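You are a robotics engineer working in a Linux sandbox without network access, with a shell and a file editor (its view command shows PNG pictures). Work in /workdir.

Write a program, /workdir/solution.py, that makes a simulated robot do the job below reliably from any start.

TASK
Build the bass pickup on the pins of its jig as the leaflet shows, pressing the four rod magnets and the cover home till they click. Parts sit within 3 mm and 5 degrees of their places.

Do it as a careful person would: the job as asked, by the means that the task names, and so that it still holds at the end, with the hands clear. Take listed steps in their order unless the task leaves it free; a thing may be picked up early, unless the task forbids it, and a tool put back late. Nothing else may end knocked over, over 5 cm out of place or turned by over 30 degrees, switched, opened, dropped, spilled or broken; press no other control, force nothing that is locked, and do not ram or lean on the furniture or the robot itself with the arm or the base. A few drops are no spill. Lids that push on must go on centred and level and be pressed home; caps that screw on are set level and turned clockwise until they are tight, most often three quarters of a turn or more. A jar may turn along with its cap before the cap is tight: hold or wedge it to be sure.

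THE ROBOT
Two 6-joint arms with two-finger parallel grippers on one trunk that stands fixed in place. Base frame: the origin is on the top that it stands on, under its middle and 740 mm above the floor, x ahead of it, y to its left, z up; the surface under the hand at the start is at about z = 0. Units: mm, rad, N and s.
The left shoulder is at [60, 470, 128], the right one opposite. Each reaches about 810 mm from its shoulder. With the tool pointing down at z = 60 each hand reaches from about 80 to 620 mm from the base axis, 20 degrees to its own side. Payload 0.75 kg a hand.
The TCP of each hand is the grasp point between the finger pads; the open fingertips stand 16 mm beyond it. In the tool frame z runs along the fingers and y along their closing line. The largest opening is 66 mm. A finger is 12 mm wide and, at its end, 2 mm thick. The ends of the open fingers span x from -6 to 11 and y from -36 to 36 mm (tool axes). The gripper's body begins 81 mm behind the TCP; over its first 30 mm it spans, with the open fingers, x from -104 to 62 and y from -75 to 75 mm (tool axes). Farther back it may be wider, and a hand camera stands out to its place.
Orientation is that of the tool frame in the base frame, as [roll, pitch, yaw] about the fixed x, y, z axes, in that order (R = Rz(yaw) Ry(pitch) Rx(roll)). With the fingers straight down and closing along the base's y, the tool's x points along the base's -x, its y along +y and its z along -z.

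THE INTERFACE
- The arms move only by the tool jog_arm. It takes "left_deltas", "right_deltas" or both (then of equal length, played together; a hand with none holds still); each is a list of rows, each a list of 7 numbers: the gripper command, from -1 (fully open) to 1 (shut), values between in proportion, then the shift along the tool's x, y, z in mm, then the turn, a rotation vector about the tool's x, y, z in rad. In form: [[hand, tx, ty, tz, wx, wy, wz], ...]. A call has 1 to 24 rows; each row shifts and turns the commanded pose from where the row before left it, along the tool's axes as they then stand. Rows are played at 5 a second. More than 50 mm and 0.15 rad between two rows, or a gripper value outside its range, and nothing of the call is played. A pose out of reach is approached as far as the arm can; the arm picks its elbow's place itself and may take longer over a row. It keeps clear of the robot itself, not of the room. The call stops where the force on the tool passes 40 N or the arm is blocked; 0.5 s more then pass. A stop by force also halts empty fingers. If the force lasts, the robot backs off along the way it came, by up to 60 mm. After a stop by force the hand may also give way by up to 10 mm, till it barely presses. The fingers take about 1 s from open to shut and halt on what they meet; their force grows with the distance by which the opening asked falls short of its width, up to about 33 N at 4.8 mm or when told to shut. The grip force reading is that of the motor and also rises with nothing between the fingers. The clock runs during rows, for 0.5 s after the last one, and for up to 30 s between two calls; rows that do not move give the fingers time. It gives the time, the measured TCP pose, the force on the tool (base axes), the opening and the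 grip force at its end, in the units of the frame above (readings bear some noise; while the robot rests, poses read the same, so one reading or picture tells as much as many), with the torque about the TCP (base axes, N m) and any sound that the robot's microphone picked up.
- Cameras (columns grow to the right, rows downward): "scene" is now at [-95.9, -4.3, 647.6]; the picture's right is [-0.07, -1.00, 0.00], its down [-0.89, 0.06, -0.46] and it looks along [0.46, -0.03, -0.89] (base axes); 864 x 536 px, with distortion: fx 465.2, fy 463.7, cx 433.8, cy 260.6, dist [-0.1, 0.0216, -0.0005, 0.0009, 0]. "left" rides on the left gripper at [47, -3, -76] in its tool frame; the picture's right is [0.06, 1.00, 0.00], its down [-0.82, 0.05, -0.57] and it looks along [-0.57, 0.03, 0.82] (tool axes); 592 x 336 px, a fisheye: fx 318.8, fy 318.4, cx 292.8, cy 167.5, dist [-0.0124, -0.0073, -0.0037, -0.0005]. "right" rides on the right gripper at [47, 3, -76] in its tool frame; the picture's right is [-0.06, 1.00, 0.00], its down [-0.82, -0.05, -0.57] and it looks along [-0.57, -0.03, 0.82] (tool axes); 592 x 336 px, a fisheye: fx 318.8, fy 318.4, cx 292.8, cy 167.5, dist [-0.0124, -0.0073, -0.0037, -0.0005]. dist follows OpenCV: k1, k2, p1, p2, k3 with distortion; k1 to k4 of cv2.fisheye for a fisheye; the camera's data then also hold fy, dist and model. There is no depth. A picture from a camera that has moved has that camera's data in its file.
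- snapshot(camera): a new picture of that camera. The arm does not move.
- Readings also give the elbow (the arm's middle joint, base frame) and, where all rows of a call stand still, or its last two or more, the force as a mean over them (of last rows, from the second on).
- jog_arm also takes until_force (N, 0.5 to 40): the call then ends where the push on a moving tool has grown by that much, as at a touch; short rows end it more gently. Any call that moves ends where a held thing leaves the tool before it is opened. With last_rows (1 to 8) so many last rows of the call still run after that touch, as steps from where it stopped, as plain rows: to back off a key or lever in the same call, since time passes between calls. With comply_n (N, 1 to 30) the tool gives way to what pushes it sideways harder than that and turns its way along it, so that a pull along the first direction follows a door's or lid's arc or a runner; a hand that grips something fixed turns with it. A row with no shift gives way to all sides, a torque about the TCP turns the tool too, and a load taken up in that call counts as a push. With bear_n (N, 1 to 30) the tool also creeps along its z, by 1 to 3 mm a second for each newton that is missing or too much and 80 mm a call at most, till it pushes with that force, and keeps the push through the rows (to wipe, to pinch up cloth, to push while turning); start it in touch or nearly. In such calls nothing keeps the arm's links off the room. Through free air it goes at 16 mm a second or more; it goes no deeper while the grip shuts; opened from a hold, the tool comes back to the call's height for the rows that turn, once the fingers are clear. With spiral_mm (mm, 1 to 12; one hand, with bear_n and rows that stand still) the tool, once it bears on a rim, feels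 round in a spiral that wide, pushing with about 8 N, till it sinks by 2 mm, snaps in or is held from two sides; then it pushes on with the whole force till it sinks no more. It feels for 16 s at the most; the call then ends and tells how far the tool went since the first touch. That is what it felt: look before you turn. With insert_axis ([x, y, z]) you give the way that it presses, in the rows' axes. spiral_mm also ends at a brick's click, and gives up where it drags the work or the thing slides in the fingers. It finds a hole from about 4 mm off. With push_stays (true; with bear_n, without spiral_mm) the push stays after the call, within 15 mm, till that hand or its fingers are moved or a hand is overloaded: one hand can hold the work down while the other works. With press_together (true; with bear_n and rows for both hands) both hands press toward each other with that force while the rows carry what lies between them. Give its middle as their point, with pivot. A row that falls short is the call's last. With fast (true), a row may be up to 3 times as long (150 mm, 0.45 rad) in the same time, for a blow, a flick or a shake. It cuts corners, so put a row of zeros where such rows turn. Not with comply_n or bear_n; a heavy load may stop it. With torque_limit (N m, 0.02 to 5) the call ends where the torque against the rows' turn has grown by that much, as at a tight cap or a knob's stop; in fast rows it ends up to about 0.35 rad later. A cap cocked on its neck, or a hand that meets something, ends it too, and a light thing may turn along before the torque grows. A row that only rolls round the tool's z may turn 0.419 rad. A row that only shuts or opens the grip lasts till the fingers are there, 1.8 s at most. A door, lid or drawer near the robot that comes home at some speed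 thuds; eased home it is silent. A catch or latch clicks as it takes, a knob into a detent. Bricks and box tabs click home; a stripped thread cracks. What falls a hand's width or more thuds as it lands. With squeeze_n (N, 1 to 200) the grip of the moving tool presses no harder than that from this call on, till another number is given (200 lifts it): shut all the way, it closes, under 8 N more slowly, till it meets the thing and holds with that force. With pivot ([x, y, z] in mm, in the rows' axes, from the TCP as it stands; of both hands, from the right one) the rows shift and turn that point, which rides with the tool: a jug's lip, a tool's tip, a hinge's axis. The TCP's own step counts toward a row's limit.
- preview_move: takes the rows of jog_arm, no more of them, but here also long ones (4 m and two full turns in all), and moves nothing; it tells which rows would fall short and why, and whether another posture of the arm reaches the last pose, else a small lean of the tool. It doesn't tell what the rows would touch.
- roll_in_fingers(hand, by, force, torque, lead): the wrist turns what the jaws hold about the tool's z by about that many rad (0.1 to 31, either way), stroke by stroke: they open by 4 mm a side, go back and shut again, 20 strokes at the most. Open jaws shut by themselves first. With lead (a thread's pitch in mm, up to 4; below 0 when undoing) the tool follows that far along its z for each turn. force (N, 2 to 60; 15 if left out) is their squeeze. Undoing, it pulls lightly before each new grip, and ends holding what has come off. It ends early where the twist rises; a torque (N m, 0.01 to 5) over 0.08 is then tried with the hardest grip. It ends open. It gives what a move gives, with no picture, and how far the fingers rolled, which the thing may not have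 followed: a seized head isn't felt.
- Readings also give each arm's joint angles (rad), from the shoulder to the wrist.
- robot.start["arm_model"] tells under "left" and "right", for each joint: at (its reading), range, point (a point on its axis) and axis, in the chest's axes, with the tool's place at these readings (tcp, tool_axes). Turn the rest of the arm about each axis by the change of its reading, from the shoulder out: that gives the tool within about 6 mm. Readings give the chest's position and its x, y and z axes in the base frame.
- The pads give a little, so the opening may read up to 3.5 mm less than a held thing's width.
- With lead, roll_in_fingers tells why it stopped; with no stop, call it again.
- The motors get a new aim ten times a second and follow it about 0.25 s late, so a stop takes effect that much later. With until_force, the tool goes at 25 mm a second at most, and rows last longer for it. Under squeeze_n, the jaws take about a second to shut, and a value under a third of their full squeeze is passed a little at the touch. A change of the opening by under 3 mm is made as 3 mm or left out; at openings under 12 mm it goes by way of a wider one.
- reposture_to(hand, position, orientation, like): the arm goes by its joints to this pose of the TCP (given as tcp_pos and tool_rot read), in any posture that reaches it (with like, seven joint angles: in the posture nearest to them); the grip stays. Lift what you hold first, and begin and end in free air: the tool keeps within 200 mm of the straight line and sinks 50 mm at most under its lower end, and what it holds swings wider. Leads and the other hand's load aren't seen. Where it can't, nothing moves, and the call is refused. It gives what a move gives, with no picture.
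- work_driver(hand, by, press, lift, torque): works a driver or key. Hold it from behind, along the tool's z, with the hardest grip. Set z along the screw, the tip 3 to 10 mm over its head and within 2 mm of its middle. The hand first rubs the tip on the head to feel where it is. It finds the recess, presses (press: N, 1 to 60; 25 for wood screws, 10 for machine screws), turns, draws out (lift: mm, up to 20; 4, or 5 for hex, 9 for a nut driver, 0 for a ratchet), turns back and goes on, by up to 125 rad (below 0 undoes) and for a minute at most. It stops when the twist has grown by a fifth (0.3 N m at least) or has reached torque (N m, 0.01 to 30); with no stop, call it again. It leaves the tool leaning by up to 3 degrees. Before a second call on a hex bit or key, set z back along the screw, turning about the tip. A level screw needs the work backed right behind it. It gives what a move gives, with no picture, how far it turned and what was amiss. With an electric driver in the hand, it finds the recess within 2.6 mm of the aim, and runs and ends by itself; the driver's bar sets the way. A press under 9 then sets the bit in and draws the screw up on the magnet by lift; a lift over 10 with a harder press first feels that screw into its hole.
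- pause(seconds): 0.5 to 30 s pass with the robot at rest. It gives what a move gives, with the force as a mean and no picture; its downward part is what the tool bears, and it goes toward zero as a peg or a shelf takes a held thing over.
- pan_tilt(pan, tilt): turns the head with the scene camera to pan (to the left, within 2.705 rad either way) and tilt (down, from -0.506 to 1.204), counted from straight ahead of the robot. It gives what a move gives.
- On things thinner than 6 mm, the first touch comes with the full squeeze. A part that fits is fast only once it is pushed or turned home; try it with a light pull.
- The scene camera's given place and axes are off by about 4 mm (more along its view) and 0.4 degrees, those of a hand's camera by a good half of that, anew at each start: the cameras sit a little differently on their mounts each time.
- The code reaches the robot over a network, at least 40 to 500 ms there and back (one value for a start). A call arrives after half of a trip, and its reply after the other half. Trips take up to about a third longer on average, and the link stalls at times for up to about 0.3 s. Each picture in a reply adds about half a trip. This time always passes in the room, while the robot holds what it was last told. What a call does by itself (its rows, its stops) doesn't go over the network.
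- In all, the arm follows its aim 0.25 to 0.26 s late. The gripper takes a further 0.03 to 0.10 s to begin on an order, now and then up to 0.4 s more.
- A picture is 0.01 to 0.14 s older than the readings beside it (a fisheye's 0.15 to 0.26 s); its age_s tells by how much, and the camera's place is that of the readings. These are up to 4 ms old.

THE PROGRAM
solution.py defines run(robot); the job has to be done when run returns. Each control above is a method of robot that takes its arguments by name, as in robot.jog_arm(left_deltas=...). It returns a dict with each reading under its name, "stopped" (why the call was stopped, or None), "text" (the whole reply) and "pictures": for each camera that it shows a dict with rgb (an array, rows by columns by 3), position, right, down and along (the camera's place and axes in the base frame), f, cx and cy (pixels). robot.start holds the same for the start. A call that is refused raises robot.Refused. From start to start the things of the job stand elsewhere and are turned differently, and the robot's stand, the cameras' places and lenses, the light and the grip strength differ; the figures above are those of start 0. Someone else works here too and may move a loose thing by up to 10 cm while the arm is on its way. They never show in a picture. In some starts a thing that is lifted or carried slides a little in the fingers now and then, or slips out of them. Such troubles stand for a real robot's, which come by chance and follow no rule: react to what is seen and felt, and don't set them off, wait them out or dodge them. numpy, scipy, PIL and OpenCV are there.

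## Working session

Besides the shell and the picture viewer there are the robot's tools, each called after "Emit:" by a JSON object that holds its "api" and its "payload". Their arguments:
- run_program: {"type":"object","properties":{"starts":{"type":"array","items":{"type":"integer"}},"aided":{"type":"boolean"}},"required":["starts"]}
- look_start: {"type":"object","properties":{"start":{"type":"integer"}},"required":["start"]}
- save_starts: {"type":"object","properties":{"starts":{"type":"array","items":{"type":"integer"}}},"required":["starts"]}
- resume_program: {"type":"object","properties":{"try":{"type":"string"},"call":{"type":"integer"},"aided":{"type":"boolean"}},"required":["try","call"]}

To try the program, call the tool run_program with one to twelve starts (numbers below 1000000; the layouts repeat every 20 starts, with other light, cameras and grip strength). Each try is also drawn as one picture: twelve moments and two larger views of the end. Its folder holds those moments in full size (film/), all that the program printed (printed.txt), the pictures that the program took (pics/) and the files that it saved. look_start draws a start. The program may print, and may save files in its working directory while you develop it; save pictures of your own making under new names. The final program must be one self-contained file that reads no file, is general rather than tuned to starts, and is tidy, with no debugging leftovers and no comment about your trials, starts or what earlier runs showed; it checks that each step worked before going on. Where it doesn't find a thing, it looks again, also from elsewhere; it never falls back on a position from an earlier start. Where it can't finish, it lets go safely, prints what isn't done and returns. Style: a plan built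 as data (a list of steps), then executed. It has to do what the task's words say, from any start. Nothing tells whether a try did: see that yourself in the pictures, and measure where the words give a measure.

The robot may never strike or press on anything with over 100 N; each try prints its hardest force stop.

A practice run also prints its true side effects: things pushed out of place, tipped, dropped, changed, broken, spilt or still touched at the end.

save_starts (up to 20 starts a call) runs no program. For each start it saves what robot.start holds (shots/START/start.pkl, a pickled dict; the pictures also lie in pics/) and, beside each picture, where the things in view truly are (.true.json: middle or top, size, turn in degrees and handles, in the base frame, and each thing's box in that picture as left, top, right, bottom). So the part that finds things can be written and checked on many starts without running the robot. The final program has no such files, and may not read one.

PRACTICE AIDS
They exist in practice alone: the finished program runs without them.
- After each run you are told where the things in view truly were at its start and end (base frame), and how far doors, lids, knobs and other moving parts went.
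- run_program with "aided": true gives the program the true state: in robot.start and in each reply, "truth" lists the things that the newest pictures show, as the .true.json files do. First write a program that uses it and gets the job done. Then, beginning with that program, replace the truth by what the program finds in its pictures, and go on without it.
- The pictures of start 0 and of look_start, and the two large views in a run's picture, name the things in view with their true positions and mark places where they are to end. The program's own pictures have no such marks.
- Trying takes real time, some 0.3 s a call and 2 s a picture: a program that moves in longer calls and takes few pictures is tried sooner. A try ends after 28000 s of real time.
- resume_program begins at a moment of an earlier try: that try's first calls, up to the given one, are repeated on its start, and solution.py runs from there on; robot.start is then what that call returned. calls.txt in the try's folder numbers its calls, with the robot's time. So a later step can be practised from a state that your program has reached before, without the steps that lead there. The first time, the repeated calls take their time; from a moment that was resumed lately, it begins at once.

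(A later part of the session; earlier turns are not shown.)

```bash
cd /workdir/dev; cat p8_arm.py
```

```text
# ---------------------------------------------------------------- the arms

DRAWS = np.random.default_rng(0).normal(size=(200, 1, 6))
DRAWS = (DRAWS * [[1], [-1]]).reshape(-1, 6)


class Trouble(Exception):
    """A step did not go as planned."""


def backed_off(tool, distance):
    return shifted(tool, distance * unit(0.4 * UP - tool[:3, 2]))


class Arm:
    """One arm. Goals are true poses; the command and the readings are in the motors' own reckoning."""

    PARKED = np.array([0.0, -0.55, 1.9, 0.0, 1.6, 0.0])
    ROW_SHIFT, ROW_TURN, ROWS = 35.0, 0.13, 24
    # A joint slides once its command leads it by more than its play, and creeps by a share of a smaller lead.
    PLAY = np.array([[-3, -24, -9, -2.7, -4.2, -2.8], [3, 14.5, 7, 2.7, 4.4, 2.8]]) / 1000
    CREEP = np.array([0.08, 0.025, 0.06, 0, 0, 0])
    LEAD_PER_TORQUE = np.array([7, 12, 7.7, 40, 16, 0]) / 1000
    LEAD_DOUBT = np.array([0.7, 1.4, 1.8, 1.2, 1.5, 1.0]) / 1000
    TORQUE_TRUST = {"shifted": np.array([0.3, 0.25, 0.25, 0.4, 0.4, 0]),
                    "turned": np.array([0.3, 0.5, 0.8, 0.6, 0.9, 0])}

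    def __init__(self, robot, hand, bench):
        self.robot, self.hand, self.bench, self.survey = robot, hand, bench, bench.survey
        self.chain = self.survey.chains[hand]
        self.reply = robot.start
        self.read = self.command = tool_reading(robot.start, hand)
        self.asked = WIDEST
        self.load, self.grasp, self.last_down = None, None, None
        self.parked = False

    @property
    def errors(self):
        return self.survey.joint_errors(self.hand)

    @property
    def pose(self):
        return self.chain.pose(self.chain.joints(self.read) + self.errors)

    @property
    def down(self):
        return -self.pose[2, :3]

    @property
    def drift(self):
        """How the tool strays as it begins to bear down: away from the shoulder, which is the last joint to slide."""
        return 0.6 * unit((self.read[:3, 3] - self.chain.shoulder) * [1, 1, 0])

    @property
    def opening(self):
        return self.reply[self.hand + "_opening"]

    @property
    def force(self):
        return np.array(self.reply.get(self.hand + "_mean force", self.reply[self.hand + "_ft_force"]))

    def angles(self, pose):
        """The motors' angles for a true pose, or None if it is out of reach."""
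        q = self.chain.joints(pose)
        return q - self.errors if min(self.chain.slack(q), self.chain.slack(q - self.errors)) > -0.12 else None

    def as_read(self, pose):
        q = self.angles(pose)
        if q is None:
            raise Trouble(f"the {self.hand} hand cannot reach its goal")
        return self.chain.pose(q)

    def balls(self, q, opening, load=None):
        """Balls that cover the hand, its load and the forearm at the motors' angles."""
        pose, _, points = self.chain.links(q + self.errors)
        rows = hand_balls(round(opening))
        if load:
            rows = np.r_[rows, np.insert(apply(load.pose, load.kind.shape.edges[::3, :3]), 3, 1.0, axis=1)]
        forearm = points[2] + np.outer(np.linspace(0.3, 1, 5), points[4] - points[2])
        return np.r_[np.c_[apply(pose, rows[:, :3]), rows[:, 3]], np.insert(forearm, 3, 50.0, axis=1)]

    def rows(self, poses):
        grip = float(np.clip(1 - 2 * self.asked / WIDEST, -1, 1))
        steps = [inverse(before) @ pose for before, pose in zip([self.command] + poses, poses)]
        return [[grip, *step[:3, 3].tolist(), *turn_vector(step[:3, :3]).tolist()] for step in steps]

    def trailing(self, poses):
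        """Where the joints come to rest after the commands, each trailing its own by up to its play."""
        q = self.chain.joints(self.read)
        for pose in poses:
            aim = self.chain.joints(pose)
            q = aim - np.clip(aim - q, *self.PLAY)
        return q

    def note(self, reply):
        self.reply, self.read = reply, tool_reading(reply, self.hand)
        self.bench.snaps += str(reply.get("heard")).count("snap")
        self.bench.pops += str(reply.get("heard")).count("pop")
        if self.load and self.opening < self.grasp.span(self.load.kind) - 5:
            self.load = None

    def reckon(self, before, expected, turned):
        """Mends the estimate of the command by how the joints went and by the torques that they read."""
        q, aim = self.chain.joints(self.read), self.chain.joints(self.command)
        rates = self.chain.jacobian(q, apply(self.read, [0, 0, -self.chain.hand]))
        torques = -rates.T @ np.r_[self.force / 1000, self.reply[self.hand + "_wrist_torque"]]
        lead = aim - (expected if turned else q)
        lead += self.TORQUE_TRUST["turned" if turned else "shifted"] * (torques * self.LEAD_PER_TORQUE - lead)
        if not turned:
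            lead += np.where(np.abs(q - before) > 0.003, np.sign(q - before), 0)
        self.command = self.chain.pose(q + np.clip(lead, *self.PLAY))

    def play(self, poses, free=True, **options):
        """Commands the poses in turn; tells why the arm stopped short, if it did."""
        self.parked = False
        for first in range(0, len(poses), self.ROWS):
            part = poses[first:first + self.ROWS]
            rows, before, expected = self.rows(part), self.chain.joints(self.read), self.trailing(part)
            try:
                self.note(self.robot.jog_arm(**{self.hand + "_deltas": rows}, **options))
            except self.robot.Refused as refusal:
                raise Trouble(f"the {self.hand} arm refused a move: {refusal}")
            self.command = part[-1]
            reason = self.reply["stopped"] or next((key for key in self.reply if "out of reach" in key), None)
            if reason:
                self.command = self.read
                return reason
            if free:
                self.reckon(before, expected, np.abs(rows)[:, 4:].max() > 1e-6)
        return None

    def leading(self, goal, poses=()):
        """The command that takes the joints to a pose as read, after the given commands."""
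        q, before = self.chain.joints(goal), self.trailing([self.command, *poses])
        return self.chain.pose(q + np.clip(self.PLAY[1] * (q - before) / 0.003, *self.PLAY))

    def best_shift(self, wanted, weights):
        """The shift of the command that best brings about a small step of the tool, given the joints' play."""
        q = self.chain.joints(self.read)
        rates = self.chain.jacobian(q, self.read[:3, 3])
        joint_rates = np.linalg.inv(rates)[:, :3]
        shifts = np.linalg.inv(joint_rates[:3])
        leads = self.chain.joints(self.command) - q + DRAWS[:10] * self.LEAD_DOUBT
        best = joint_rates[:3] @ wanted[:3]
        for scatter in (0.015, 0.006, 0.002, 0.0007):
            trials = np.r_[best + scatter * DRAWS[:, :3] * [0.4, 1, 1], [best]]
            lead = leads + (trials @ (joint_rates @ shifts).T)[:, None]
            moves = lead - (1 - self.CREEP) * np.clip(lead, *self.PLAY)
            cost = (((moves @ rates.T - wanted) @ weights.T) ** 2).sum(axis=2).mean(axis=1)
            best = trials[(cost + ((trials * 8) ** 2).sum(axis=1)).argmin()]
        return shifts @ best

    def line(self, end, pace=1.0, start=None):
        """Poses from the start, or else the command, straight to the end."""
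        start = self.command if start is None else start
        step = offset(end, start)
        count = int(max(norm(step[:3]) / self.ROW_SHIFT, norm(step[3:]) / self.ROW_TURN) / pace) + 1
        return [nudged(start, step * (i + 1) / count) for i in range(count)]

    def sweep(self, waypoints):
        """Joint angles along straight legs through the waypoints, one for each row."""
        path = []
        for start, end in zip(waypoints, waypoints[1:]):
            poses = [self.chain.pose(q) for q in np.linspace(start, end, 9)]
            steps = np.array([offset(after, before) for before, after in zip(poses, poses[1:])])
            count = 8 * max(np.linalg.norm(steps[:, :3], axis=1).max() / self.ROW_SHIFT,
                            np.linalg.norm(steps[:, 3:], axis=1).max() / self.ROW_TURN)
            path += list(np.linspace(start, end, int(count) + 2)[1:])
        return path

    def allows(self, poses):
        """Whether the robot itself would go through the poses."""
        some = poses[::-1][::-(-len(poses) // self.ROWS)][::-1]
        try:
            reply = self.robot.preview_move(**{self.hand + "_deltas": self.rows(some)})
        except self.robot.Refused:
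            return False
        return not any("fall short" in key for key in reply)

    def routes(self, start, end):
        """Waypoints between two postures, the shorter ways first."""
        def raised(q, by):
            return q + [0, -by, 0, 0, by, 0] if q[4] + by < 2 else q + [0, -by, 0, 0, 0, 0]
        yield [start, end]
        for by in (0.08, 0.2, 0.4):
            yield [start, raised(start, by), raised(end, by), end]
        for waist, shoulder, elbow in ((0.6, 0.0, 1.6), (0.5, -0.4, 1.8), (0.3, -0.6, 2.0)):
            for by in (0.1, 0.35):
                turns = [np.array([waist, shoulder, elbow, 0, 1.5, q[5]]) for q in (start, end)]
                yield [start, raised(start, by), *turns, raised(end, by), end]

    def free_paths(self, start, end):
        """Paths between two postures with the room at each of their rows, the tight ones last."""
        obstacles, opening = self.bench.obstacles(), max(self.opening, self.asked)
        ends = [obstacles.room(self.balls(q, opening, self.load)) for q in (start, end)]
        tight = []
        for waypoints in self.routes(start, end):
            path = self.sweep(waypoints)
            near = np.linalg.norm(np.array(path)[:, None] - [start, end], axis=2)
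            rooms = np.array([obstacles.room(self.balls(q, opening, self.load)) for q in path])
            if min(map(self.chain.slack, path)) >= min(self.chain.slack(start), -0.13):
                if (rooms > np.minimum((ends + 25 * near - 2).min(axis=1), 14)).all():
                    yield path, rooms
                elif (rooms > np.minimum((ends + 10 * near - 3).min(axis=1), 8)).all():
                    tight.append((path, rooms))
        yield from tight

    def way_to(self, end):
        """Poses through free air to the motors' angles, closer together where there is little room; or None."""
        start = self.chain.joints(self.command)
        for path, rooms in islice(self.free_paths(start, end), 5):
            poses = [self.chain.pose(q) for before, after, room in zip([start] + path, path, rooms)
                     for q in np.linspace(before, after, 2 if room > 28 else 4)[1:]]
            if self.allows(poses):
                return poses
        return None

    def follow(self, poses):
        reason = self.play(poses + poses[-1:]) if poses else "there is no free way"
        if reason:
            raise Trouble(f"the {self.hand} arm did not arrive: {reason}")

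    def travel(self, pose):
        self.follow(self.way_to(self.chain.joints(self.as_read(pose))))
        self.go(pose)

    def park(self):
        if not self.parked:
            self.follow(self.way_to(self.PARKED))
            self.parked = True

    def grip(self, opening, rest=5, **options):
        self.asked = opening
        self.play([self.command] * rest, **options)

    def go(self, goal, pace=1.0):
        """Straight to a pose nearby, to within a few millimetres."""
        poses = []
        for pose in self.line(self.as_read(goal), pace, self.read):
            poses += self.line(self.leading(pose, poses), 1.1, poses[-1] if poses else None)
        self.follow(poses)

    def steer(self, goal, way=-UP, shift=0.5, depth=0.8, rounds=12):
        """Closes in on the goal along the way by pure shifts; tells whether it got there."""
        goal = self.as_read(goal)
        weights = np.diag([1, 1, 1, 15, 15, 15.0])
        weights[:3, :3] -= 0.55 * np.outer(way, way)
        for _ in range(rounds):
            error = offset(goal, self.read)
            along = error[:3] @ way
            aside = norm(error[:3] - along * way)
            if aside < shift and -2 * depth < along < depth:
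                return True
            error[:3] -= way * min(max(along, 0), max(0.4 * along - 0.6, 0) + max(aside - shift, 0))
            self.follow(self.line(shifted(self.command, self.best_shift(error, weights))))
        return False

    def look(self):
        """A picture from the hand, with the motors' angles and the camera's true pose."""
        view = View(self.robot.snapshot(camera=self.hand)["pictures"][self.hand])
        view.angles = self.chain.joints(self.read)
        view.pose = self.survey.camera(self.hand, view.angles)
        return view

    def blockers(self):
        """What the fingers and their load hide, in the camera's axes."""
        solids = finger_solids(self.opening)
        if self.load:
            solids += moved_solids(self.load.kind.screens, self.load.pose)
        return moved_solids(solids, inverse(self.survey.mount(self.hand)))

    def bearing(self):
        """By how many N the upward force exceeds what the joints' friction alone could show."""
        rates = self.chain.jacobian(self.chain.joints(self.read), apply(self.read, [0, 0, -self.chain.hand]))
        sinking = np.linalg.solve(rates[:3, :3], -1000 * UP)
        return self.force[2] - (self.PLAY[:, :3] / self.LEAD_PER_TORQUE[:3] * sinking).max(axis=0).sum()

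    def touch(self, goal, gate=2.0, aim=0.45, beyond=3.0, push=2.0):
        """Sinks onto the goal, passing the gate's height only within the aim; tells whether anything bore the tool."""
        goal, level = self.as_read(goal), np.inf
        for count in range(60):
            error = offset(goal, self.read)
            height, aside = -error[2], norm(error[:2])
            if self.bearing() > push:
                return True
            if height < -beyond:
                break
            level = min(level, height + 0.5) - 0.7
            if height > gate + 1:
                level = gate + 0.4 * (height - gate - 1)
            elif height > gate - 1 and aside > aim * (1 + count / 25):
                level = gate
            error[2:] = max(level - height, -8), 0, 0, 0
            self.follow([shifted(self.command, self.best_shift(error, np.diag([1, 1, 0.6, 10, 10, 10])))] * 2)
        return False

    def ease(self):
        """Stops pressing: a stop by force on the way up brings the command back to the tool's height."""
        command = self.command
        if self.play(self.line(shifted(command, 9 * UP), 0.1), False, until_force=0.5):
            self.command = shifted(command, (self.read - command)[2, 3] * UP)

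    def bear(self, force, rows, **options):
        """Bears straight down with so many N, and eases off again."""
        if not self.play([self.command] * rows, False, bear_n=force, insert_axis=self.down.tolist(), **options):
            self.command = self.read
            self.ease()

    def feel_in(self, width, force):
        """Bears down and feels round in a spiral till the load sinks in, then pushes it as far as it goes."""
        self.bear(force, 2, spiral_mm=width)

    def push(self, force):
        self.bear(force, 16)

    def drag(self, shift, force):
        """Bears down, and draws the tool sideways."""
        poses = self.line(shifted(self.command, shift), 0.08)
        self.play([self.command] * 6 + poses, False, bear_n=force, insert_axis=self.down.tolist())
        self.command = self.read

    def rise(self, height):
        """Straight up by short steps, so as to draw the load out of its guides."""
        start = self.pose
        for level in np.arange(3, height + 3, 3):
            self.steer(shifted(start, level * UP), UP, 0.8, 1.0, 3)

    def take(self, load, grasp):
        self.load, self.grasp, self.last_down = load, grasp, self.down

    def let_go(self):
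        """Opens the fingers a little, stops pressing and draws them back."""
        self.load = None
        self.grip(min(self.opening + 11, WIDEST), 6)
        if self.bearing() > 0:
            self.ease()
        self.back_off(12, 0.3)
        self.asked = WIDEST if self.opening > 30 else self.asked
        self.back_off(33, 0.5)

    def back_off(self, distance, pace):
        ways = backed_off(self.pose, distance), shifted(self.pose, distance * UP)
        self.go(max(ways, key=lambda pose: min(self.chain.slack(self.angles(pose)), 0)), pace)
```

```bash
cd /workdir/dev; cat p9_eyes.py p10_grasp.py
```

```text
# ---------------------------------------------------------------- looking

def is_near(pose, seat, height=1.6, tilt=4 * DEG):
    """Whether a part is in line with its seat, and no higher and no more tilted than given."""
    miss = offset(pose, seat)
    return norm(miss[:2]) < 2.5 and -1.6 < miss[2] < height and norm(miss[3:5]) < tilt


class Eyes:
    """Keeps the bench's record in step with what the cameras show."""

    HEAD_TURNS = [(0.0, 1.05), (-0.5, 1.0), (0.5, 1.0)]

    def __init__(self, robot, bench):
        self.robot, self.bench, self.survey = robot, bench, bench.survey
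        self.head = None
        self.first_charts = {}
        self.misses = []

    def scene_chart(self, head):
        """A chart of the scene camera's picture, brought in line with the survey."""
        if head != self.head:
            self.robot.pan_tilt(pan=head[0], tilt=head[1])
            self.head = head
        self.robot.pause(seconds=0.5)
        view = View(self.robot.snapshot(camera="scene")["pictures"]["scene"])
        view.pose = shifted(view.pose, (self.survey.jig - self.survey.first_jig)[:3, 3] * [1, 1, 0])
        return Chart(view, [(0, self.bench.far_edge), (-600, 600)], self.first_charts.get(head))

    def find_jig(self):
        for head in self.HEAD_TURNS:
            chart = self.scene_chart(head)
            for merit, pose in chart.find(JIG)[:1]:
                if merit > 0.3:
                    self.bench.far_edge = chart.far_edge()
                    self.survey.first_jig = flat(*pose[:2, 3], 0, yaw_of(pose) % np.pi)
                    return
        raise Trouble("the jig is not to be seen")

    def levels(self, kind):
        """The heights that a thing may lie at, each with the floor beside it, the usual one first."""
        tops = 0, BOARD.height, JIG.height, COVER.height, BAR_TOP + 1, BAR_TOP + MAGNET_LENGTH
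        others = [(top, top) for top in tops]
        return [(RIB_TOP, BOARD.height)] + others if kind in (LONG_PLATE, SHORT_PLATE) else others

    def seek(self, chart, kind, count, blockers=()):
        """Adds to the record the things of a kind that the chart shows, till it has so many."""
        found = []
        for rank, (base, floor) in enumerate(self.levels(kind) if kind in PARTS else [(0, 0)]):
            if len(self.bench.all(kind)) + sum(merit > 0.6 for merit, _ in found) >= count:
                break
            for merit, pose in chart.find(kind, base, count + 6, rank > 0):
                thing = Thing(kind, pose, spread_of([7, 7, 3], [7, 7, 10]) if rank else None, floor)
                merit -= 0.1 * bool(rank) + 0.1 * sum(norm((pose[:3, 3] - miss)[:2]) < 12 for miss in self.misses)
                if kind not in PARTS or self.is_plausible(thing, chart.camera[:3, 3], blockers):
                    found.append((merit, thing))
        for merit, thing in sorted(found, key=lambda entry: -entry[0]):
            same = self.bench.all(kind)
            if merit > 0.35 and len(same) < count and all(norm(thing.place - other.place) > 13 for other in same):
                self.bench.things.append(thing)

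    def is_plausible(self, thing, eye, blockers):
        """Whether something carries the thing, nothing else takes its place, and nothing hides it from the eye."""
        middle = thing.place + UP * (1 if thing.kind is MAGNET else 4)
        feet = np.r_[thing.place[:2], thing.floor - 2] + np.outer([-0.12, 0, 0.12], thing.kind.length * thing.axis)
        inside, *under = self.bench.obstacles().gaps([middle, *feet])
        screws = apply(self.survey.jig, [(x, y, JIG.height) for x, y in SCREWS])
        return ((thing.floor == 0 or min(under) < 1) and inside > 0
                and np.linalg.norm(screws - thing.place, axis=1).min() > 11
                and not hidden(middle[None], eye, self.bench.work().solids() + list(blockers), 2.5)[0])

    def look_over(self, wanted, needed=None):
        """Finds the wanted numbers of things afresh, and turns the head too if the needed kind is lacking."""
        before, self.bench.things = self.bench.things, []
        for head in self.HEAD_TURNS:
            chart = self.scene_chart(head)
            self.first_charts.setdefault(head, chart)
            for kind, count in wanted.items():
                self.seek(chart, kind, count)
            if needed is None or self.bench.all(needed):
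                break
        for thing, old in product(self.bench.things, before):
            if thing.is_like(old):
                thing.pose = old.pose
        self.bench.things += [thing for thing in before if thing.kind not in PARTS and not self.bench.all(thing.kind)]

    def look_for(self, arm, kind):
        """Seeks one thing of a kind in a picture from the hand."""
        view = arm.look()
        chart = Chart(view, [(0, self.bench.far_edge), (-600, 600)])
        self.seek(chart, kind, 1, moved_solids(arm.blockers(), view.pose))

    def sight_jig(self, arm, least):
        """Adds a sighting of the jig to the survey, if its match is good enough."""
        view = arm.look()
        prior, rates = self.survey.expect(arm.hand, view.angles)
        spread = self.survey.doubt(rates)
        fit = view.locate(self.bench.work().shape, prior, spread, arm.blockers(), 4, 3)
        if fit.match > least:
            self.survey.add(arm.hand, view.angles, fit, prior, spread)
        return fit.match > least

    def sight(self, arm, thing, view, others=()):
        """Mends a thing's pose by a picture from the hand; gives the match, or zero if the thing is not there."""
        axes = in_axes(view.pose[:3, :3])
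        spread = axes @ (thing.spread + JITTER) @ axes.T
        blockers = arm.blockers() + moved_solids(others, inverse(view.pose))
        fit = view.locate(thing.shape, inverse(view.pose) @ thing.pose, spread, blockers, 3, 2)
        if fit.match < (0.27 if thing.kind is MAGNET else 0.42):
            return 0.0
        thing.pose = view.pose @ fit.pose
        thing.spread = axes.T @ np.linalg.inv(np.linalg.inv(spread) + fit.information) @ axes
        return fit.match

    def sight_posture(self, arm, magnet, view, match):
        """Tells whether a magnet stands though it was taken to lie, or the other way round, and records that."""
        upright = frame((*magnet.first_pose[:2, 3], magnet.floor + MAGNET_LENGTH / 2))
        rival = Thing(MAGNET, magnet.first_pose if magnet.stands else upright)
        if self.sight(arm, rival, view, self.bench.solids(magnet)) < max(match + 0.05, 0.5):
            return False
        magnet.pose = rival.pose
        return True

    def sight_load(self, arm, view):
        """Mends the pose of what the hand holds, which may have slid; raises Trouble if it is not there."""
        if not arm.load:
            raise Trouble("the part has slipped out of the fingers")
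        load, mount = arm.load, self.survey.mount(arm.hand)
        axes = in_axes(mount[:3, :3])
        fingers = moved_solids(finger_solids(load.kind.width + 2), inverse(mount)) if load.kind is not MAGNET else []
        sliding = spread_of(0.8, [0.5, 4, 0.5]) if load.kind is MAGNET else spread_of([3, 1, 3], [0.5, 10, 0.5])
        sliding[:3, :3] += 12 * (np.outer(arm.last_down, arm.last_down) + np.outer(arm.down, arm.down))
        arm.last_down = arm.down
        still, slid = (view.locate(load.shape, inverse(mount) @ load.pose, axes @ spread @ axes.T, fingers, 3, 2)
                       for spread in (load.spread, sliding))
        fit = slid if slid.match > still.match + 0.07 else still
        if max(still.match, slid.match) < 0.25:
            raise Trouble(f"the {load.kind.name} is not seen in the hand")
        if fit.match > 0.38:
            load.pose, load.spread = mount @ fit.pose, spread_of(0.4, [0.4, 1.0, 0.4])

    def sight_seated(self, arm, kind, goal, entry):
        """The pose on the jig of a part that is seen in its seat, or over it up to the entry's height; or None."""
        view, work = arm.look(), self.bench.work()
        if not self.sight(arm, work, view, Thing(kind, work.pose @ goal).solids()):
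            return None
        found = [(0.0, None)]
        for lift in (0.0, 0.6 * entry):
            part = Thing(kind, shifted(work.pose @ goal, lift * UP), spread_of([1.5, 1.5, 1 + lift / 3], 2 + lift / 3))
            match = self.sight(arm, part, view, work.solids() if kind is MAGNET else ())
            found.append((match - 0.05 * bool(lift), inverse(work.pose) @ part.pose))
        pose = max(found, key=lambda option: option[0])[1]
        return pose if pose is not None and is_near(pose, goal, entry + 1.5, 12 * DEG) else None


# ---------------------------------------------------------------- grasps

HOVER = 45.0


def tips_at(point, heading, lean):
    """The tool's pose that has the lowest part of the fingertips at a point."""
    rotation = tool_axes(heading, lean)
    corners = np.array([[x, 0, FINGERTIP] for x in TIP_CORNERS]) @ rotation.T
    share = 0.5 + 0.5 * np.clip(lean / (25 * DEG), -1, 1)
    tip = share * corners[0] + (1 - share) * corners[1]
    return frame(point - np.r_[tip[:2], corners[:, 2].min()], rotation)


class Grasp(namedtuple("Grasp", "arm heading lean roll along gap endwise")):
    """A way to take a thing: the tool's heading, lean and roll, how far from the middle, and the jaws' spare room."""

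    def span(self, kind):
        return kind.length if self.endwise else kind.width

    def tool(self, thing):
        if thing.stands:
            lying = Thing(MAGNET, MAGNET.lying)
            return flat(*thing.place, self.heading) @ inverse(self.toward(lying).hold(lying))
        heading = self.heading + wrap(thing.heading + self.endwise * np.pi / 2 - self.heading, np.pi)
        ahead, bite = about_z(heading)[:, 0], bite_of(thing)
        if self.roll:
            bite = min(bite, 1.5) + ((self.span(thing.kind) + self.gap) / 2 + 2) * abs(np.sin(self.roll))
        point = thing.place + self.along * ahead + (bite - thing.kind.lying[2, 3]) * UP
        return frame(point, turn(self.roll * ahead)) @ tips_at(np.zeros(3), heading, self.lean)

    def hold(self, thing):
        return upright_hold(thing.kind, inverse(self.tool(thing)) @ thing.pose)

    def toward(self, thing):
        """The same hold on the thing as it lies elsewhere."""
        return self._replace(heading=thing.heading + self.endwise * np.pi / 2, gap=8 if self.roll else 14)

    def cost(self, thing, obstacles):
        tool = self.tool(thing)
        poses = [shifted(tool, 3 * UP), backed_off(tool, HOVER)]
        return strain(self.arm, poses, self.span(thing.kind) + self.gap, obstacles, -4) + (14 - self.gap) / 20


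def bite_of(thing):
    """How far over the thing's foot the fingertips are to be."""
    on_ribs = thing.place[2] - thing.kind.lying[2, 3] > thing.floor + 5
    return thing.kind.bite if on_ribs else max(thing.kind.bite, 0.0)


def squared(kind, hold):
    """A thing's pose in the tool's axes once the jaws have centred it and turned it in line."""
    axis = hold[:3, 2 if kind is MAGNET else 0]
    return frame(hold[:3, 3] * [1, 0, 1], turn(np.cross(axis, unit(axis * [1, 0, 1]))) @ hold[:3, :3])


def upright_hold(kind, hold):
    """A held thing's pose in the tool's axes, turned so that its top is up and its x toward the heading."""
    if kind is MAGNET:
        top = hold[:3, 2] * np.sign(hold[:3, 2] @ [1, 0, -1])
        ahead = unit(np.cross([0, 1, 0], top))
    else:
        top, ahead = hold[:3, 2], hold[:3, 0] * -np.sign(hold[0, 0])
    return frame(hold[:3, 3], np.array([ahead, np.cross(top, ahead), top]).T)


def strain(arm, poses, opening, obstacles, least_room=0.0):
    """What it costs the arm to take the poses; infinite where it cannot."""
    cost = 0.0
    for pose in poses:
        q = arm.angles(pose)
        if arm.chain.slack(q) < 0.04:
            return np.inf
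        room = obstacles.room(arm.balls(q, opening))
        if room < least_room:
            return np.inf
        cramp = max(0, 1 - room / 2) ** 2 + max(0, q[2] - 2.4)
        cost = max(cost, 0.08 / (arm.chain.slack(q) + 0.02) + abs(q[3]) / 4 + cramp)
    return cost


Move = namedtuple("Move", "cost thing grasp goal")


def cheapest(options):
    """The possible options, each with its cost in first place, in the order of their costs."""
    return sorted((option for option in options if option[0] < np.inf), key=lambda option: option[0])


class Planner:
    """Chooses who takes which thing, how, and whether it first has to be laid down somewhere handier."""

    FLAT_LEANS = (0, 10, -10, 20, -20, 30, -30, 40, -40, 50, -50)
    MAGNET_LEANS = (-40, -45, -35, -50)

    def __init__(self, arms, bench):
        self.arms, self.bench = arms, bench
        self.tried = []

    def staleness(self, grasp, thing):
        """A cost for a grasp like those that have been tried on the thing before, to no avail."""
        return sum(0.3 + 0.5 * (abs(wrap(old.heading - grasp.heading)) < 0.5) + 0.3 * (old.lean == grasp.lean)
                   for old, place in self.tried if old.arm is grasp.arm and norm(place - thing.place) < 12)

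    def fitted(self, grasp, thing, obstacles, to_seat):
        """The cost and the grasp with the opening and the place along the thing that suit its neighbours best."""
        best = np.inf, grasp
        shifts = (0,) if to_seat and thing.kind is MAGNET else (0, -4, 4)
        for shift, gap in product(shifts, (8, 4) if grasp.roll else (14, 8, 4)):
            option = grasp._replace(along=grasp.along + shift, gap=gap)
            if abs(option.along) <= max(6, (thing.kind.length - thing.kind.width) / 2):
                cost = option.cost(thing, obstacles) + abs(shift) / 20
                best = min(best, (cost, option), key=lambda entry: entry[0])
                if grasp.arm.angles(option.tool(thing)) is None or cost < 1:
                    break
        return best

    def grasps(self, thing, to_seat):
        """The grasps that suit a thing where it lies, each with its cost."""
        quarters, leans, rolls, alongs = (0, 2), self.FLAT_LEANS, (0,), (0,)
        if thing.stands:
            quarters, leans, alongs = np.arange(0, 4, 0.3), self.MAGNET_LEANS, (-6,)
        elif to_seat and thing.kind is MAGNET:
            leans, alongs = self.MAGNET_LEANS, (-6,)
        elif not to_seat:
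            rolls = (0, -12, 12) if thing.kind.height > 4 else rolls
            quarters, alongs = (range(4), alongs) if thing.kind is MAGNET else (quarters, (0, -20, 20))
        obstacles = self.bench.obstacles(thing)
        for arm, quarter, lean, roll, along in product(self.arms, quarters, leans, rolls, alongs):
            endwise = quarter % 2 == 1 and not thing.stands
            grasp = Grasp(arm, thing.heading + quarter * np.pi / 2, lean * DEG, roll * DEG, along, 14, endwise)
            cost, grasp = self.fitted(grasp, thing, obstacles, to_seat)
            if cost < np.inf and not (roll and grasp.endwise):
                cost += abs(lean - leans[0]) * DEG + abs(roll) / 15 + abs(along - alongs[0]) / 20
                yield cost + 0.5 * grasp.endwise + self.staleness(grasp, thing), grasp

    def seating(self, thing, grasp, seat):
        """The cheapest turn of the seat for a grasp, as cost and pose on the jig."""
        hold, obstacles, options = grasp.hold(thing), self.bench.obstacles(thing), []
        for yaw in np.arange(0, 360, 15 if thing.kind is MAGNET else 180) * DEG:
            goal = seat @ flat(0, 0, 0, yaw)
            tool = self.bench.survey.jig @ goal @ inverse(hold)
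            poses = [shifted(tool, UP), shifted(tool, HOVER * UP), backed_off(tool, HOVER)]
            cost = strain(grasp.arm, poses, thing.kind.width + (0 if thing.kind is MAGNET else 6), obstacles)
            options.append((cost + 0.4 * abs(np.sin(yaw)), goal))
        return min(options, key=lambda option: option[0])

    def direct_moves(self, things, seat, seatings):
        """The ways to bring one of the things straight to the seat, the cheapest first."""
        moves = []
        for thing in things:
            for cost, grasp in self.grasps(thing, True):
                key = grasp.arm, grasp.lean
                if key not in seatings:
                    seatings[key] = self.seating(thing, grasp, seat)
                moves.append(Move(cost + seatings[key][0], thing, grasp, seatings[key][1]))
        return cheapest(moves)

    def free_spots(self, thing):
        """Places on the mat with room for the thing and the hand, the roomiest first."""
        grid = np.array(list(product(range(200, 441, 30), range(-300, 301, 30), [6.0])))
        room = Obstacles(self.bench.solids(thing) + self.bench.robot_solids).gaps(grid) - thing.kind.length / 2
        merit = np.minimum(room, 50) - 0.1 * np.linalg.norm(grid - self.bench.survey.jig[:3, 3], axis=1)
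        return [grid[i, :2] for i in np.argsort(-merit) if room[i] > 12]

    def layings(self, thing):
        """The thing as it might lie at free spots, for each heading of the hand."""
        return [Thing(thing.kind, flat(*spot, 0, heading) @ thing.kind.lying)
                for spot in self.free_spots(thing)[:24:2] for heading in np.arange(0, 360, 30) * DEG]

    def staging_moves(self, things, seat):
        """The ways to lay one of the things down where it can be taken to the seat, the cheapest first."""
        moves, seatings = [], {}
        for thing in things:
            onward = {laid: self.direct_moves([laid], seat, seatings) for laid in self.layings(thing)}
            obstacles = self.bench.obstacles(thing)
            for cost, grasp in cheapest(self.grasps(thing, False))[:14]:
                options = [Move(cost + grasp.toward(laid).cost(laid, obstacles) + 2 * ways[0].cost, thing, grasp, laid)
                           for laid, ways in onward.items() if ways]
                moves += cheapest(options)[:2]
        return cheapest(moves)

    def moves(self, things, seat):
        """The easy direct moves, then the hard ones and those by way of a handier place."""
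        direct = self.direct_moves(things, seat, {})
        yield from [move for move in direct if move.cost < 2.2]
        hard = [move._replace(cost=2 * move.cost) for move in direct if move.cost >= 2.2]
        yield from cheapest(hard + self.staging_moves(things, seat))

    def destination(self, move):
        """The tool's pose at the end of a move."""
        if isinstance(move.goal, Thing):
            return move.grasp.toward(move.goal).tool(move.goal)
        return self.bench.survey.jig @ move.goal @ inverse(move.grasp.hold(move.thing))

    def refuge(self, arm):
        """A pose of the tool that lays its load on the mat as it was taken up."""
        obstacles = self.bench.obstacles()
        laid = min(self.layings(arm.load), key=lambda laid: arm.grasp.toward(laid).cost(laid, obstacles))
        return arm.grasp.toward(laid).tool(laid)

    def way_out(self, thing):
        """The shift over the bench that takes a thing farthest from all else."""
        shifts = [40 * about_z(angle * DEG)[:, 0] for angle in range(0, 360, 15)]
        obstacles, points = Obstacles(self.bench.solids(thing)), apply(thing.pose, thing.shape.edges[::5, :3])
        return max(shifts, key=lambda shift: np.minimum(obstacles.gaps(points + shift + 4 * UP), 25).mean())

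    def pressings(self, point, heading, opening, thing):
        """Arms with poses that put their fingertips on a point of a thing, the easiest and most upright first."""
        obstacles, options = self.bench.obstacles(thing), []
        for arm, about, lean in product(self.arms, (0, np.pi), (0, 15, -15, 30, -30)):
            tool = tips_at(point, heading + about, lean * DEG)
            cost = strain(arm, [shifted(tool, 5 * UP), shifted(tool, HOVER * UP)], opening, obstacles)
            options.append((cost + abs(lean) / 15, arm, tool))
        return cheapest(options)
```

```bash
cd /workdir/dev; cat p11_job.py
```

```text
# ---------------------------------------------------------------- the job

class Guide(namedtuple("Guide", "entry caught free spirals")):
    """The heights over a seat at which its guides meet the part, hold it, and can be left to lead it home;
    and for each go at the seat the width of the spiral in which it is felt for, if it is."""


class Step(namedtuple("Step", "name kind along height guide push clicks")):
    """A part, its seat on the jig, how it is led there, and the push that it takes."""

    @property
    def seat(self):
        return flat(self.along, 0, self.height, 0)


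BY_FEEL, BY_SIGHT = (2, 2.5, 3, 3.5), (0, 0, 0, 2, 2.5, 3)

PLAN = [
    Step("long plate onto the pins", LONG_PLATE, 0, BAR_TOP, Guide(8, 5, 2.5, BY_FEEL), 6, False),
    *[Step(f"magnet {number} pressed into the long plate", MAGNET, hole, BAR_TOP + MAGNET_LENGTH / 2,
           Guide(2, 0, 0, BY_FEEL), 9, True) for number, hole in enumerate(reversed(HOLES), 1)],
    Step("coil round the magnets", COIL, 0, BAR_TOP + 2, Guide(17, 13, 5, BY_SIGHT), 5, False),
    Step("short plate onto the magnets", SHORT_PLATE, 0, BAR_TOP + 13, Guide(6, 0, 5.85, BY_SIGHT), 5, False),
    Step("cover pressed on", COVER, 0, BAR_TOP + 2, Guide(13, 0, 8, BY_SIGHT), 28, True),
]

Offer = namedtuple("Offer", "arm goal snaps pops")


class Builder:
    """Carries out the steps of a plan."""

    ATTEMPTS, PRESSES = 20, 3
    SEARCH_POSTURES = np.array([[1.15, 0.1, 1.45, 0, 1.6, 0], [0.8, 0.25, 1.2, 0, 1.8, 0], [0.6, -0.2, 1.8, 0, 1.6, 0]])

    def __init__(self, robot):
        self.survey = Survey(robot.start)
        self.bench = Bench(self.survey)
        self.eyes = Eyes(robot, self.bench)
        self.arms = [Arm(robot, hand, self.bench) for hand in HANDS]
        self.planner = Planner(self.arms, self.bench)
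        self.offer = None
        self.unheard = 0

    def wanted(self, steps):
        kinds = [LEAFLET, BOARD, RACK] + sorted((step.kind for step in steps), key=PARTS.index)
        return {kind: kinds.count(kind) for kind in kinds}

    def prepare(self, steps):
        """Finds the jig and the things, and learns how far off each hand's readings are."""
        for arm in self.arms:
            arm.park()
        self.eyes.find_jig()
        self.eyes.look_over(self.wanted(steps))
        for arm in self.arms:
            self.calibrate(arm)
            arm.park()

    def lookouts(self, arm, room):
        """The motors' angles for views of the jig from all sides, with so much room round the hand."""
        obstacles = self.bench.obstacles()
        for heading, lean in product(range(0, 360, 30), (-35, -15, 0, 20, 42)):
            rotation = tool_axes(heading * DEG, lean * DEG)
            for distance in (86, 106, 126):
                q = arm.angles(frame(self.survey.jig[:3, 3] + 25 * UP - rotation @ [-15, 0, distance], rotation))
                if arm.chain.slack(q) > 0.1 and obstacles.room(arm.balls(q, WIDEST)) > room:
                    yield (heading, lean), q
                    break

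    def calibrate(self, arm):
        """Looks at the jig from where the most is to be learnt, till four looks have fitted."""
        used, good = set(), 0
        for count in range(10):
            here = arm.chain.joints(arm.command)

            def worth(lookout):
                (_, lean), q = lookout
                gain = np.linalg.slogdet(self.survey.doubt(self.survey.expect(arm.hand, q)[1]))[1]
                return (gain if good else -abs(lean) * DEG) - 0.15 * np.abs(q - here).max()
            for name, q in sorted(self.lookouts(arm, 24 if good else 32), key=worth, reverse=True):
                way = name not in used and arm.way_to(q)
                used.add(name)
                if way:
                    arm.follow(way + way[-1:])
                    good += self.eyes.sight_jig(arm, max(0.72 - 0.06 * (count - good), 0.5))
                    break
            if good == 4:
                return
        raise Trouble(f"the {arm.hand} hand does not make out the jig")

    def search(self, kind):
        """Looks for a part that the head does not see from the hands, high over the bench."""
        for arm, posture in product(self.arms, self.SEARCH_POSTURES):
            way = not self.bench.all(kind) and arm.way_to(posture)
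            if way:
                arm.follow(way + way[-1:])
                self.eyes.look_for(arm, kind)
                arm.park()

    def choose(self, things, step):
        """The cheapest move of one of the things toward a step that the robot agrees to, and the way to its start."""
        ways = {}
        for move in islice(self.planner.moves(things, step.seat), 60):
            arm, tool, end = move.grasp.arm, move.grasp.tool(move.thing), self.planner.destination(move)
            if move.grasp not in ways:
                reached = [arm.as_read(pose) for pose in (backed_off(tool, HOVER), shifted(tool, 3 * UP))]
                ways[move.grasp] = arm.allows(reached) and arm.way_to(arm.chain.joints(reached[0]))
            if ways[move.grasp] and arm.allows([arm.as_read(shifted(end, lift * UP)) for lift in (HOVER, 3)]):
                return move, ways[move.grasp]
        return None, None

    def spot(self, arm, thing, first=True):
        """Looks at a thing from the hand, and raises Trouble if it is not there as expected."""
        view = arm.look()
        match = self.eyes.sight(arm, thing, view, self.bench.solids(thing))
        if first and thing.kind is MAGNET and self.eyes.sight_posture(arm, thing, view, match):
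            raise Trouble("the magnet stands on its end" if thing.stands else "the magnet lies on its side")
        if not match:
            self.eyes.misses.append(thing.place)
            self.bench.things.remove(thing)
            raise Trouble(f"the {thing.kind.name} is not where it was")
        return view

    def fetch(self, move, way):
        """Takes the thing and lifts it."""
        thing, grasp, arm = move.thing, move.grasp, move.grasp.arm
        planned = grasp.cost(thing, self.bench.obstacles(thing))
        arm.follow(way)
        view = self.spot(arm, thing)
        for other in self.bench.things:
            if other is not thing and other.kind is not LEAFLET and other.gap(thing.place) < thing.kind.length / 2 + 15:
                self.eyes.sight(arm, other, view, self.bench.solids(other))
        cost, grasp = self.planner.fitted(grasp, thing, self.bench.obstacles(thing), not isinstance(move.goal, Thing))
        if cost > planned + 2:
            raise Trouble(f"the hand has less room at the {thing.kind.name} than it seemed")
        span = grasp.span(thing.kind)
        arm.asked = span + grasp.gap
        arm.go(backed_off(grasp.tool(thing), 22))
        self.spot(arm, thing, False)
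        tool = grasp.tool(thing)
        if bite_of(thing) == 0 and not thing.stands:
            arm.touch(tool, gate=12 if grasp.gap < 14 else 4, aim=0.6 if grasp.gap < 14 else 1.0, beyond=4)
        else:
            arm.steer(tool, unit(tool[:3, 3] - backed_off(tool, 1)[:3, 3]), 0.7, 0.5, 7)
        thing.spread = thing.spread + spread_of([0.7, 0.7, 0], [0, 0, 1])
        self.eyes.sight(arm, thing, arm.look(), self.bench.solids(thing))
        miss = offset(arm.pose, grasp.tool(thing))
        if miss[2] > 5.5 or norm(miss[:2]) > 5:
            raise Trouble(f"the fingers did not get round the {thing.kind.name}")
        arm.grip(0, 8)
        if not span - 4 < arm.opening < span + 1.5:
            raise Trouble(f"the fingers did not close on the {thing.kind.name}")
        self.bench.things.remove(thing)
        hold = inverse(arm.pose) @ thing.pose
        hold = hold if grasp.endwise else squared(thing.kind, hold)
        arm.take(Thing(thing.kind, hold, spread_of(1.5, [0.5, 2, 0.5])), grasp)
        arm.go(shifted(arm.pose, 50 * UP), 0.5)
        return grasp

    def lay_down(self, arm, tool):
        """Sets the load on the mat with the tool at about the given pose."""
        arm.travel(shifted(tool, HOVER * UP))
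        arm.go(shifted(tool, 14 * UP))
        arm.touch(tool, gate=0, aim=3, beyond=8)
        arm.let_go()

    def aim(self, arm, work, goal):
        """Looks at the load and the jig; gives the tool's pose that has the load at its goal on the jig."""
        view = arm.look()
        self.eyes.sight_load(arm, view)
        self.eyes.sight(arm, work, view)
        return work.pose @ goal @ inverse(upright_hold(arm.load.kind, arm.load.pose))

    def seat(self, step, arm, goal):
        """Brings the load into its seat's guides, and raises Trouble if it will not go in."""
        work, entry = self.bench.work(), step.guide.entry
        self.eyes.sight_load(arm, arm.look())
        tool = work.pose @ goal @ inverse(upright_hold(step.kind, arm.load.pose))
        self.offer = Offer(arm, goal, self.bench.snaps, self.bench.pops)
        arm.travel(shifted(tool, (entry + 32) * UP))
        for width in step.guide.spirals:
            tool = self.aim(arm, work, goal)
            arm.go(shifted(tool, (entry + 16) * UP))
            arm.go(shifted(tool, (entry + 8) * UP))
            if (self.plug if step.kind is MAGNET else self.insert)(step, arm, work, goal, width):
                return
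            arm.rise(tool[2, 3] + entry + 4 - arm.pose[2, 3])
        raise Trouble(f"the {step.kind.name} does not go into its seat")

    def has_clicked(self):
        return self.bench.snaps > self.offer.snaps

    def plug(self, step, arm, work, goal, width):
        """One go at a magnet's hole; tells whether the magnet clicked home.

        A click between two calls is not heard, so the last of the way is left to a single call."""
        tool, entry = self.aim(arm, work, goal), step.guide.entry
        arm.touch(shifted(tool, -arm.drift), gate=entry + 2.2, beyond=-entry - 1)
        if offset(arm.pose, tool)[2] < entry + 6 and not self.has_clicked():
            arm.feel_in(width, step.push)
        return self.has_clicked()

    def insert(self, step, arm, work, goal, width):
        """One go at the seat from just over it: by sight, then by feel; tells whether the load can be let go."""
        guide, force = step.guide, min(step.push, 9)
        arm.touch(self.aim(arm, work, goal), gate=guide.entry + 2.2, beyond=-0.8)
        felt, pushes = False, 0
        while not (step.clicks and self.has_clicked()):
            miss = offset(arm.pose, self.aim(arm, work, goal))
            highest = miss[2] + max(norm(miss[3:5]) - DEG, 0) * step.kind.length / 2
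            if highest < guide.free + bool(pushes) and norm(miss[:2]) < 2.5:
                break
            stuck = miss[2] > guide.caught + 2 * felt
            if pushes == 3 or stuck and (felt or not width) or norm(miss[:2]) > 3 or miss[2] > guide.entry + 4:
                return False
            if stuck:
                arm.feel_in(width, force)
                felt = True
            else:
                arm.push(force + 3 * pushes)
                pushes += 1
        return True

    def sight_offer(self, step):
        """The pose of the part in its seat's guides as seen from where a hand is or from elsewhere, or None."""
        arm = next((arm for arm in self.arms if not arm.parked), self.offer.arm)
        seat = step.kind, self.offer.goal, step.guide.entry
        pose = None if arm.parked else self.eyes.sight_seated(arm, *seat)
        if pose is None:
            lookouts = [q for (_, lean), q in self.lookouts(arm, 20) if lean >= 0]
            for q in sorted(lookouts, key=lambda q: norm(q - arm.chain.joints(arm.command)))[2:12:3]:
                way = pose is None and arm.way_to(q)
                if way:
                    arm.asked = WIDEST
                    arm.follow(way + way[-1:])
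                    pose = self.eyes.sight_seated(arm, *seat)
        return pose

    def check(self, step):
        """Presses on the part that was left in the guides till it is home; tells whether it is, and records it."""
        goal = self.offer.goal
        for presses in range(self.PRESSES + 1):
            pose = self.sight_offer(step)
            if step.clicks and self.has_clicked():
                home = pose is not None or self.bench.pops == self.offer.pops
            else:
                home = pose is not None and is_near(pose, goal) and (not step.clicks or presses == self.PRESSES)
            if home or pose is None or presses == self.PRESSES:
                break
            if not self.press(Thing(step.kind, goal), step.push + 2 * presses, max(offset(pose, goal)[2], 0)):
                break
        if home:
            play = offset(pose, goal) * [1, 1, 0, 0, 0, 1] if step.kind is COIL else np.zeros(6)
            self.bench.built.append(Thing(step.kind, nudged(goal, play)))
            self.unheard += step.clicks and not self.has_clicked()
        self.offer = None
        return home

    def reach_over(self, point, heading, opening, thing=None):
        """Brings a hand over a point; gives its arm and the pose that has its fingertips on the point."""
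        for _, arm, tool in self.planner.pressings(point, heading, opening, thing):
            way = arm.way_to(arm.angles(shifted(tool, HOVER * UP)))
            if way:
                arm.follow(way)
                return arm, tool
        raise Trouble("neither hand can get at the part")

    def draw_out(self, thing):
        """Drags a thing that no hand can get round into the open, with the fingertips on its top."""
        shift, place = self.planner.way_out(thing), thing.place
        top = thing.kind.width / 2 if thing.kind is MAGNET else thing.kind.height
        point = place + top * UP + 0.3 * (thing.kind.width - MAGNET_WIDTH) * unit(shift)
        arm, tool = self.reach_over(point, np.arctan2(shift[1], shift[0]), 0, thing)
        self.spot(arm, thing)
        tool = shifted(tool, thing.place - place)
        arm.grip(0, 7)
        arm.go(shifted(tool, 12 * UP))
        arm.touch(tool, gate=4, aim=1)
        arm.drag(shift, 4)
        arm.go(shifted(arm.pose, HOVER * UP), 0.5)

    def press(self, part, force, proud=0.0):
        """Presses on a part in its seat and tells whether it was felt there.

        The fingertips are shut for a magnet, and astride the magnets' row for the other parts."""
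        self.clear_hands()
        jig = self.survey.jig
        top, heading, opening = (MAGNET_LENGTH / 2, np.pi / 2, 0) if part.kind is MAGNET else (part.kind.height, 0, 17)
        arm, tool = self.reach_over(apply(jig, part.place + top * UP), yaw_of(jig) + heading, opening)
        work = self.bench.work()
        self.eyes.sight(arm, work, arm.look(), moved_solids(part.solids(), shifted(jig, proud * UP)))
        tool = work.pose @ inverse(jig) @ tool
        arm.grip(opening, 7)
        arm.go(shifted(tool, (proud + 12) * UP))
        arm.touch(tool, gate=proud + 4, aim=0.8)
        arm.push(min(force, 30))
        felt = offset(arm.pose, tool)[2] > -5
        arm.go(shifted(arm.pose, HOVER * UP), 0.5)
        arm.grip(WIDEST, 6)
        return felt

    def mend(self):
        """Presses on the parts that click, till as many as have come loose are heard to go home again."""
        clicking = [(step, part) for step, part in zip(PLAN, self.bench.built) if step.clicks]

        def lacking():
            return len(clicking) - (self.bench.snaps - self.bench.pops) - self.unheard
        for more, (step, part) in product((3, 8), sorted(clicking[::-1], key=lambda entry: entry[0].push)):
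            if lacking() > 0:
                self.press(part, step.push + more)
        if lacking() > 0:
            print("a part was pressed again and again, but its click was not heard")
            self.unheard += lacking()

    def attempt(self, steps):
        """Moves one thing toward the first of the steps; tells whether that step is done."""
        step = steps[0]
        if self.offer:
            return self.check(step)
        self.eyes.look_over(self.wanted(steps), step.kind)
        self.search(step.kind)
        things = self.bench.all(step.kind)
        things = [thing for thing in things if thing.floor > BAR_TOP] or things
        if not things:
            raise Trouble(f"no {step.kind.name} is to be seen")
        move, way = self.choose(things, step)
        if not move:
            self.draw_out(things[0])
            return False
        self.planner.tried.append((move.grasp, move.thing.place))
        grasp = self.fetch(move, way)
        if isinstance(move.goal, Thing):
            self.lay_down(grasp.arm, grasp.toward(move.goal).tool(move.goal))
            self.bench.things.append(move.goal)
            return False
        self.seat(step, grasp.arm, move.goal)
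        grasp.arm.let_go()
        return self.check(step)

    def clear_hands(self):
        """Lays down what the hands still hold, and parks them."""
        for arm in self.arms:
            if not arm.parked:
                if arm.load:
                    with suppress(Trouble):
                        arm.rise(15)
                        arm.go(shifted(arm.pose, 30 * UP), 0.5)
                    self.lay_down(arm, self.planner.refuge(arm))
                    self.offer = None
                elif arm.pose[2, 3] < 75:
                    arm.let_go()
                arm.asked = WIDEST
                arm.park()

    def carry_out(self, steps):
        """Does the first of the steps, and raises Trouble if it cannot."""
        done, trouble = False, None
        for _ in range(self.ATTEMPTS):
            try:
                self.clear_hands()
                if not self.offer:
                    self.mend()
                    self.clear_hands()
                if done:
                    return
                done = self.attempt(steps)
            except Trouble as error:
                trouble = error
                print(f"{steps[0].name}: {error}")
        raise Trouble(f"gave up after {self.ATTEMPTS} attempts ({trouble})")

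    def give_up(self):
        """Leaves the hands empty and clear; what cannot be carried to the mat is set down where it is."""
        with suppress(Trouble):
            self.clear_hands()
        for arm in self.arms:
            try:
                if arm.load:
                    arm.push(3)
                    arm.let_go()
                arm.park()
            except Trouble as error:
                print(f"the {arm.hand} hand is not clear: {error}")


def run(robot):
    builder, steps = Builder(robot), list(PLAN)
    try:
        builder.prepare(steps)
        while steps:
            builder.carry_out(steps)
            print("done:", steps.pop(0).name)
    except Exception as error:
        print(f"stopped: {error}; not done: {', '.join(step.name for step in steps)}")
        builder.give_up()
```

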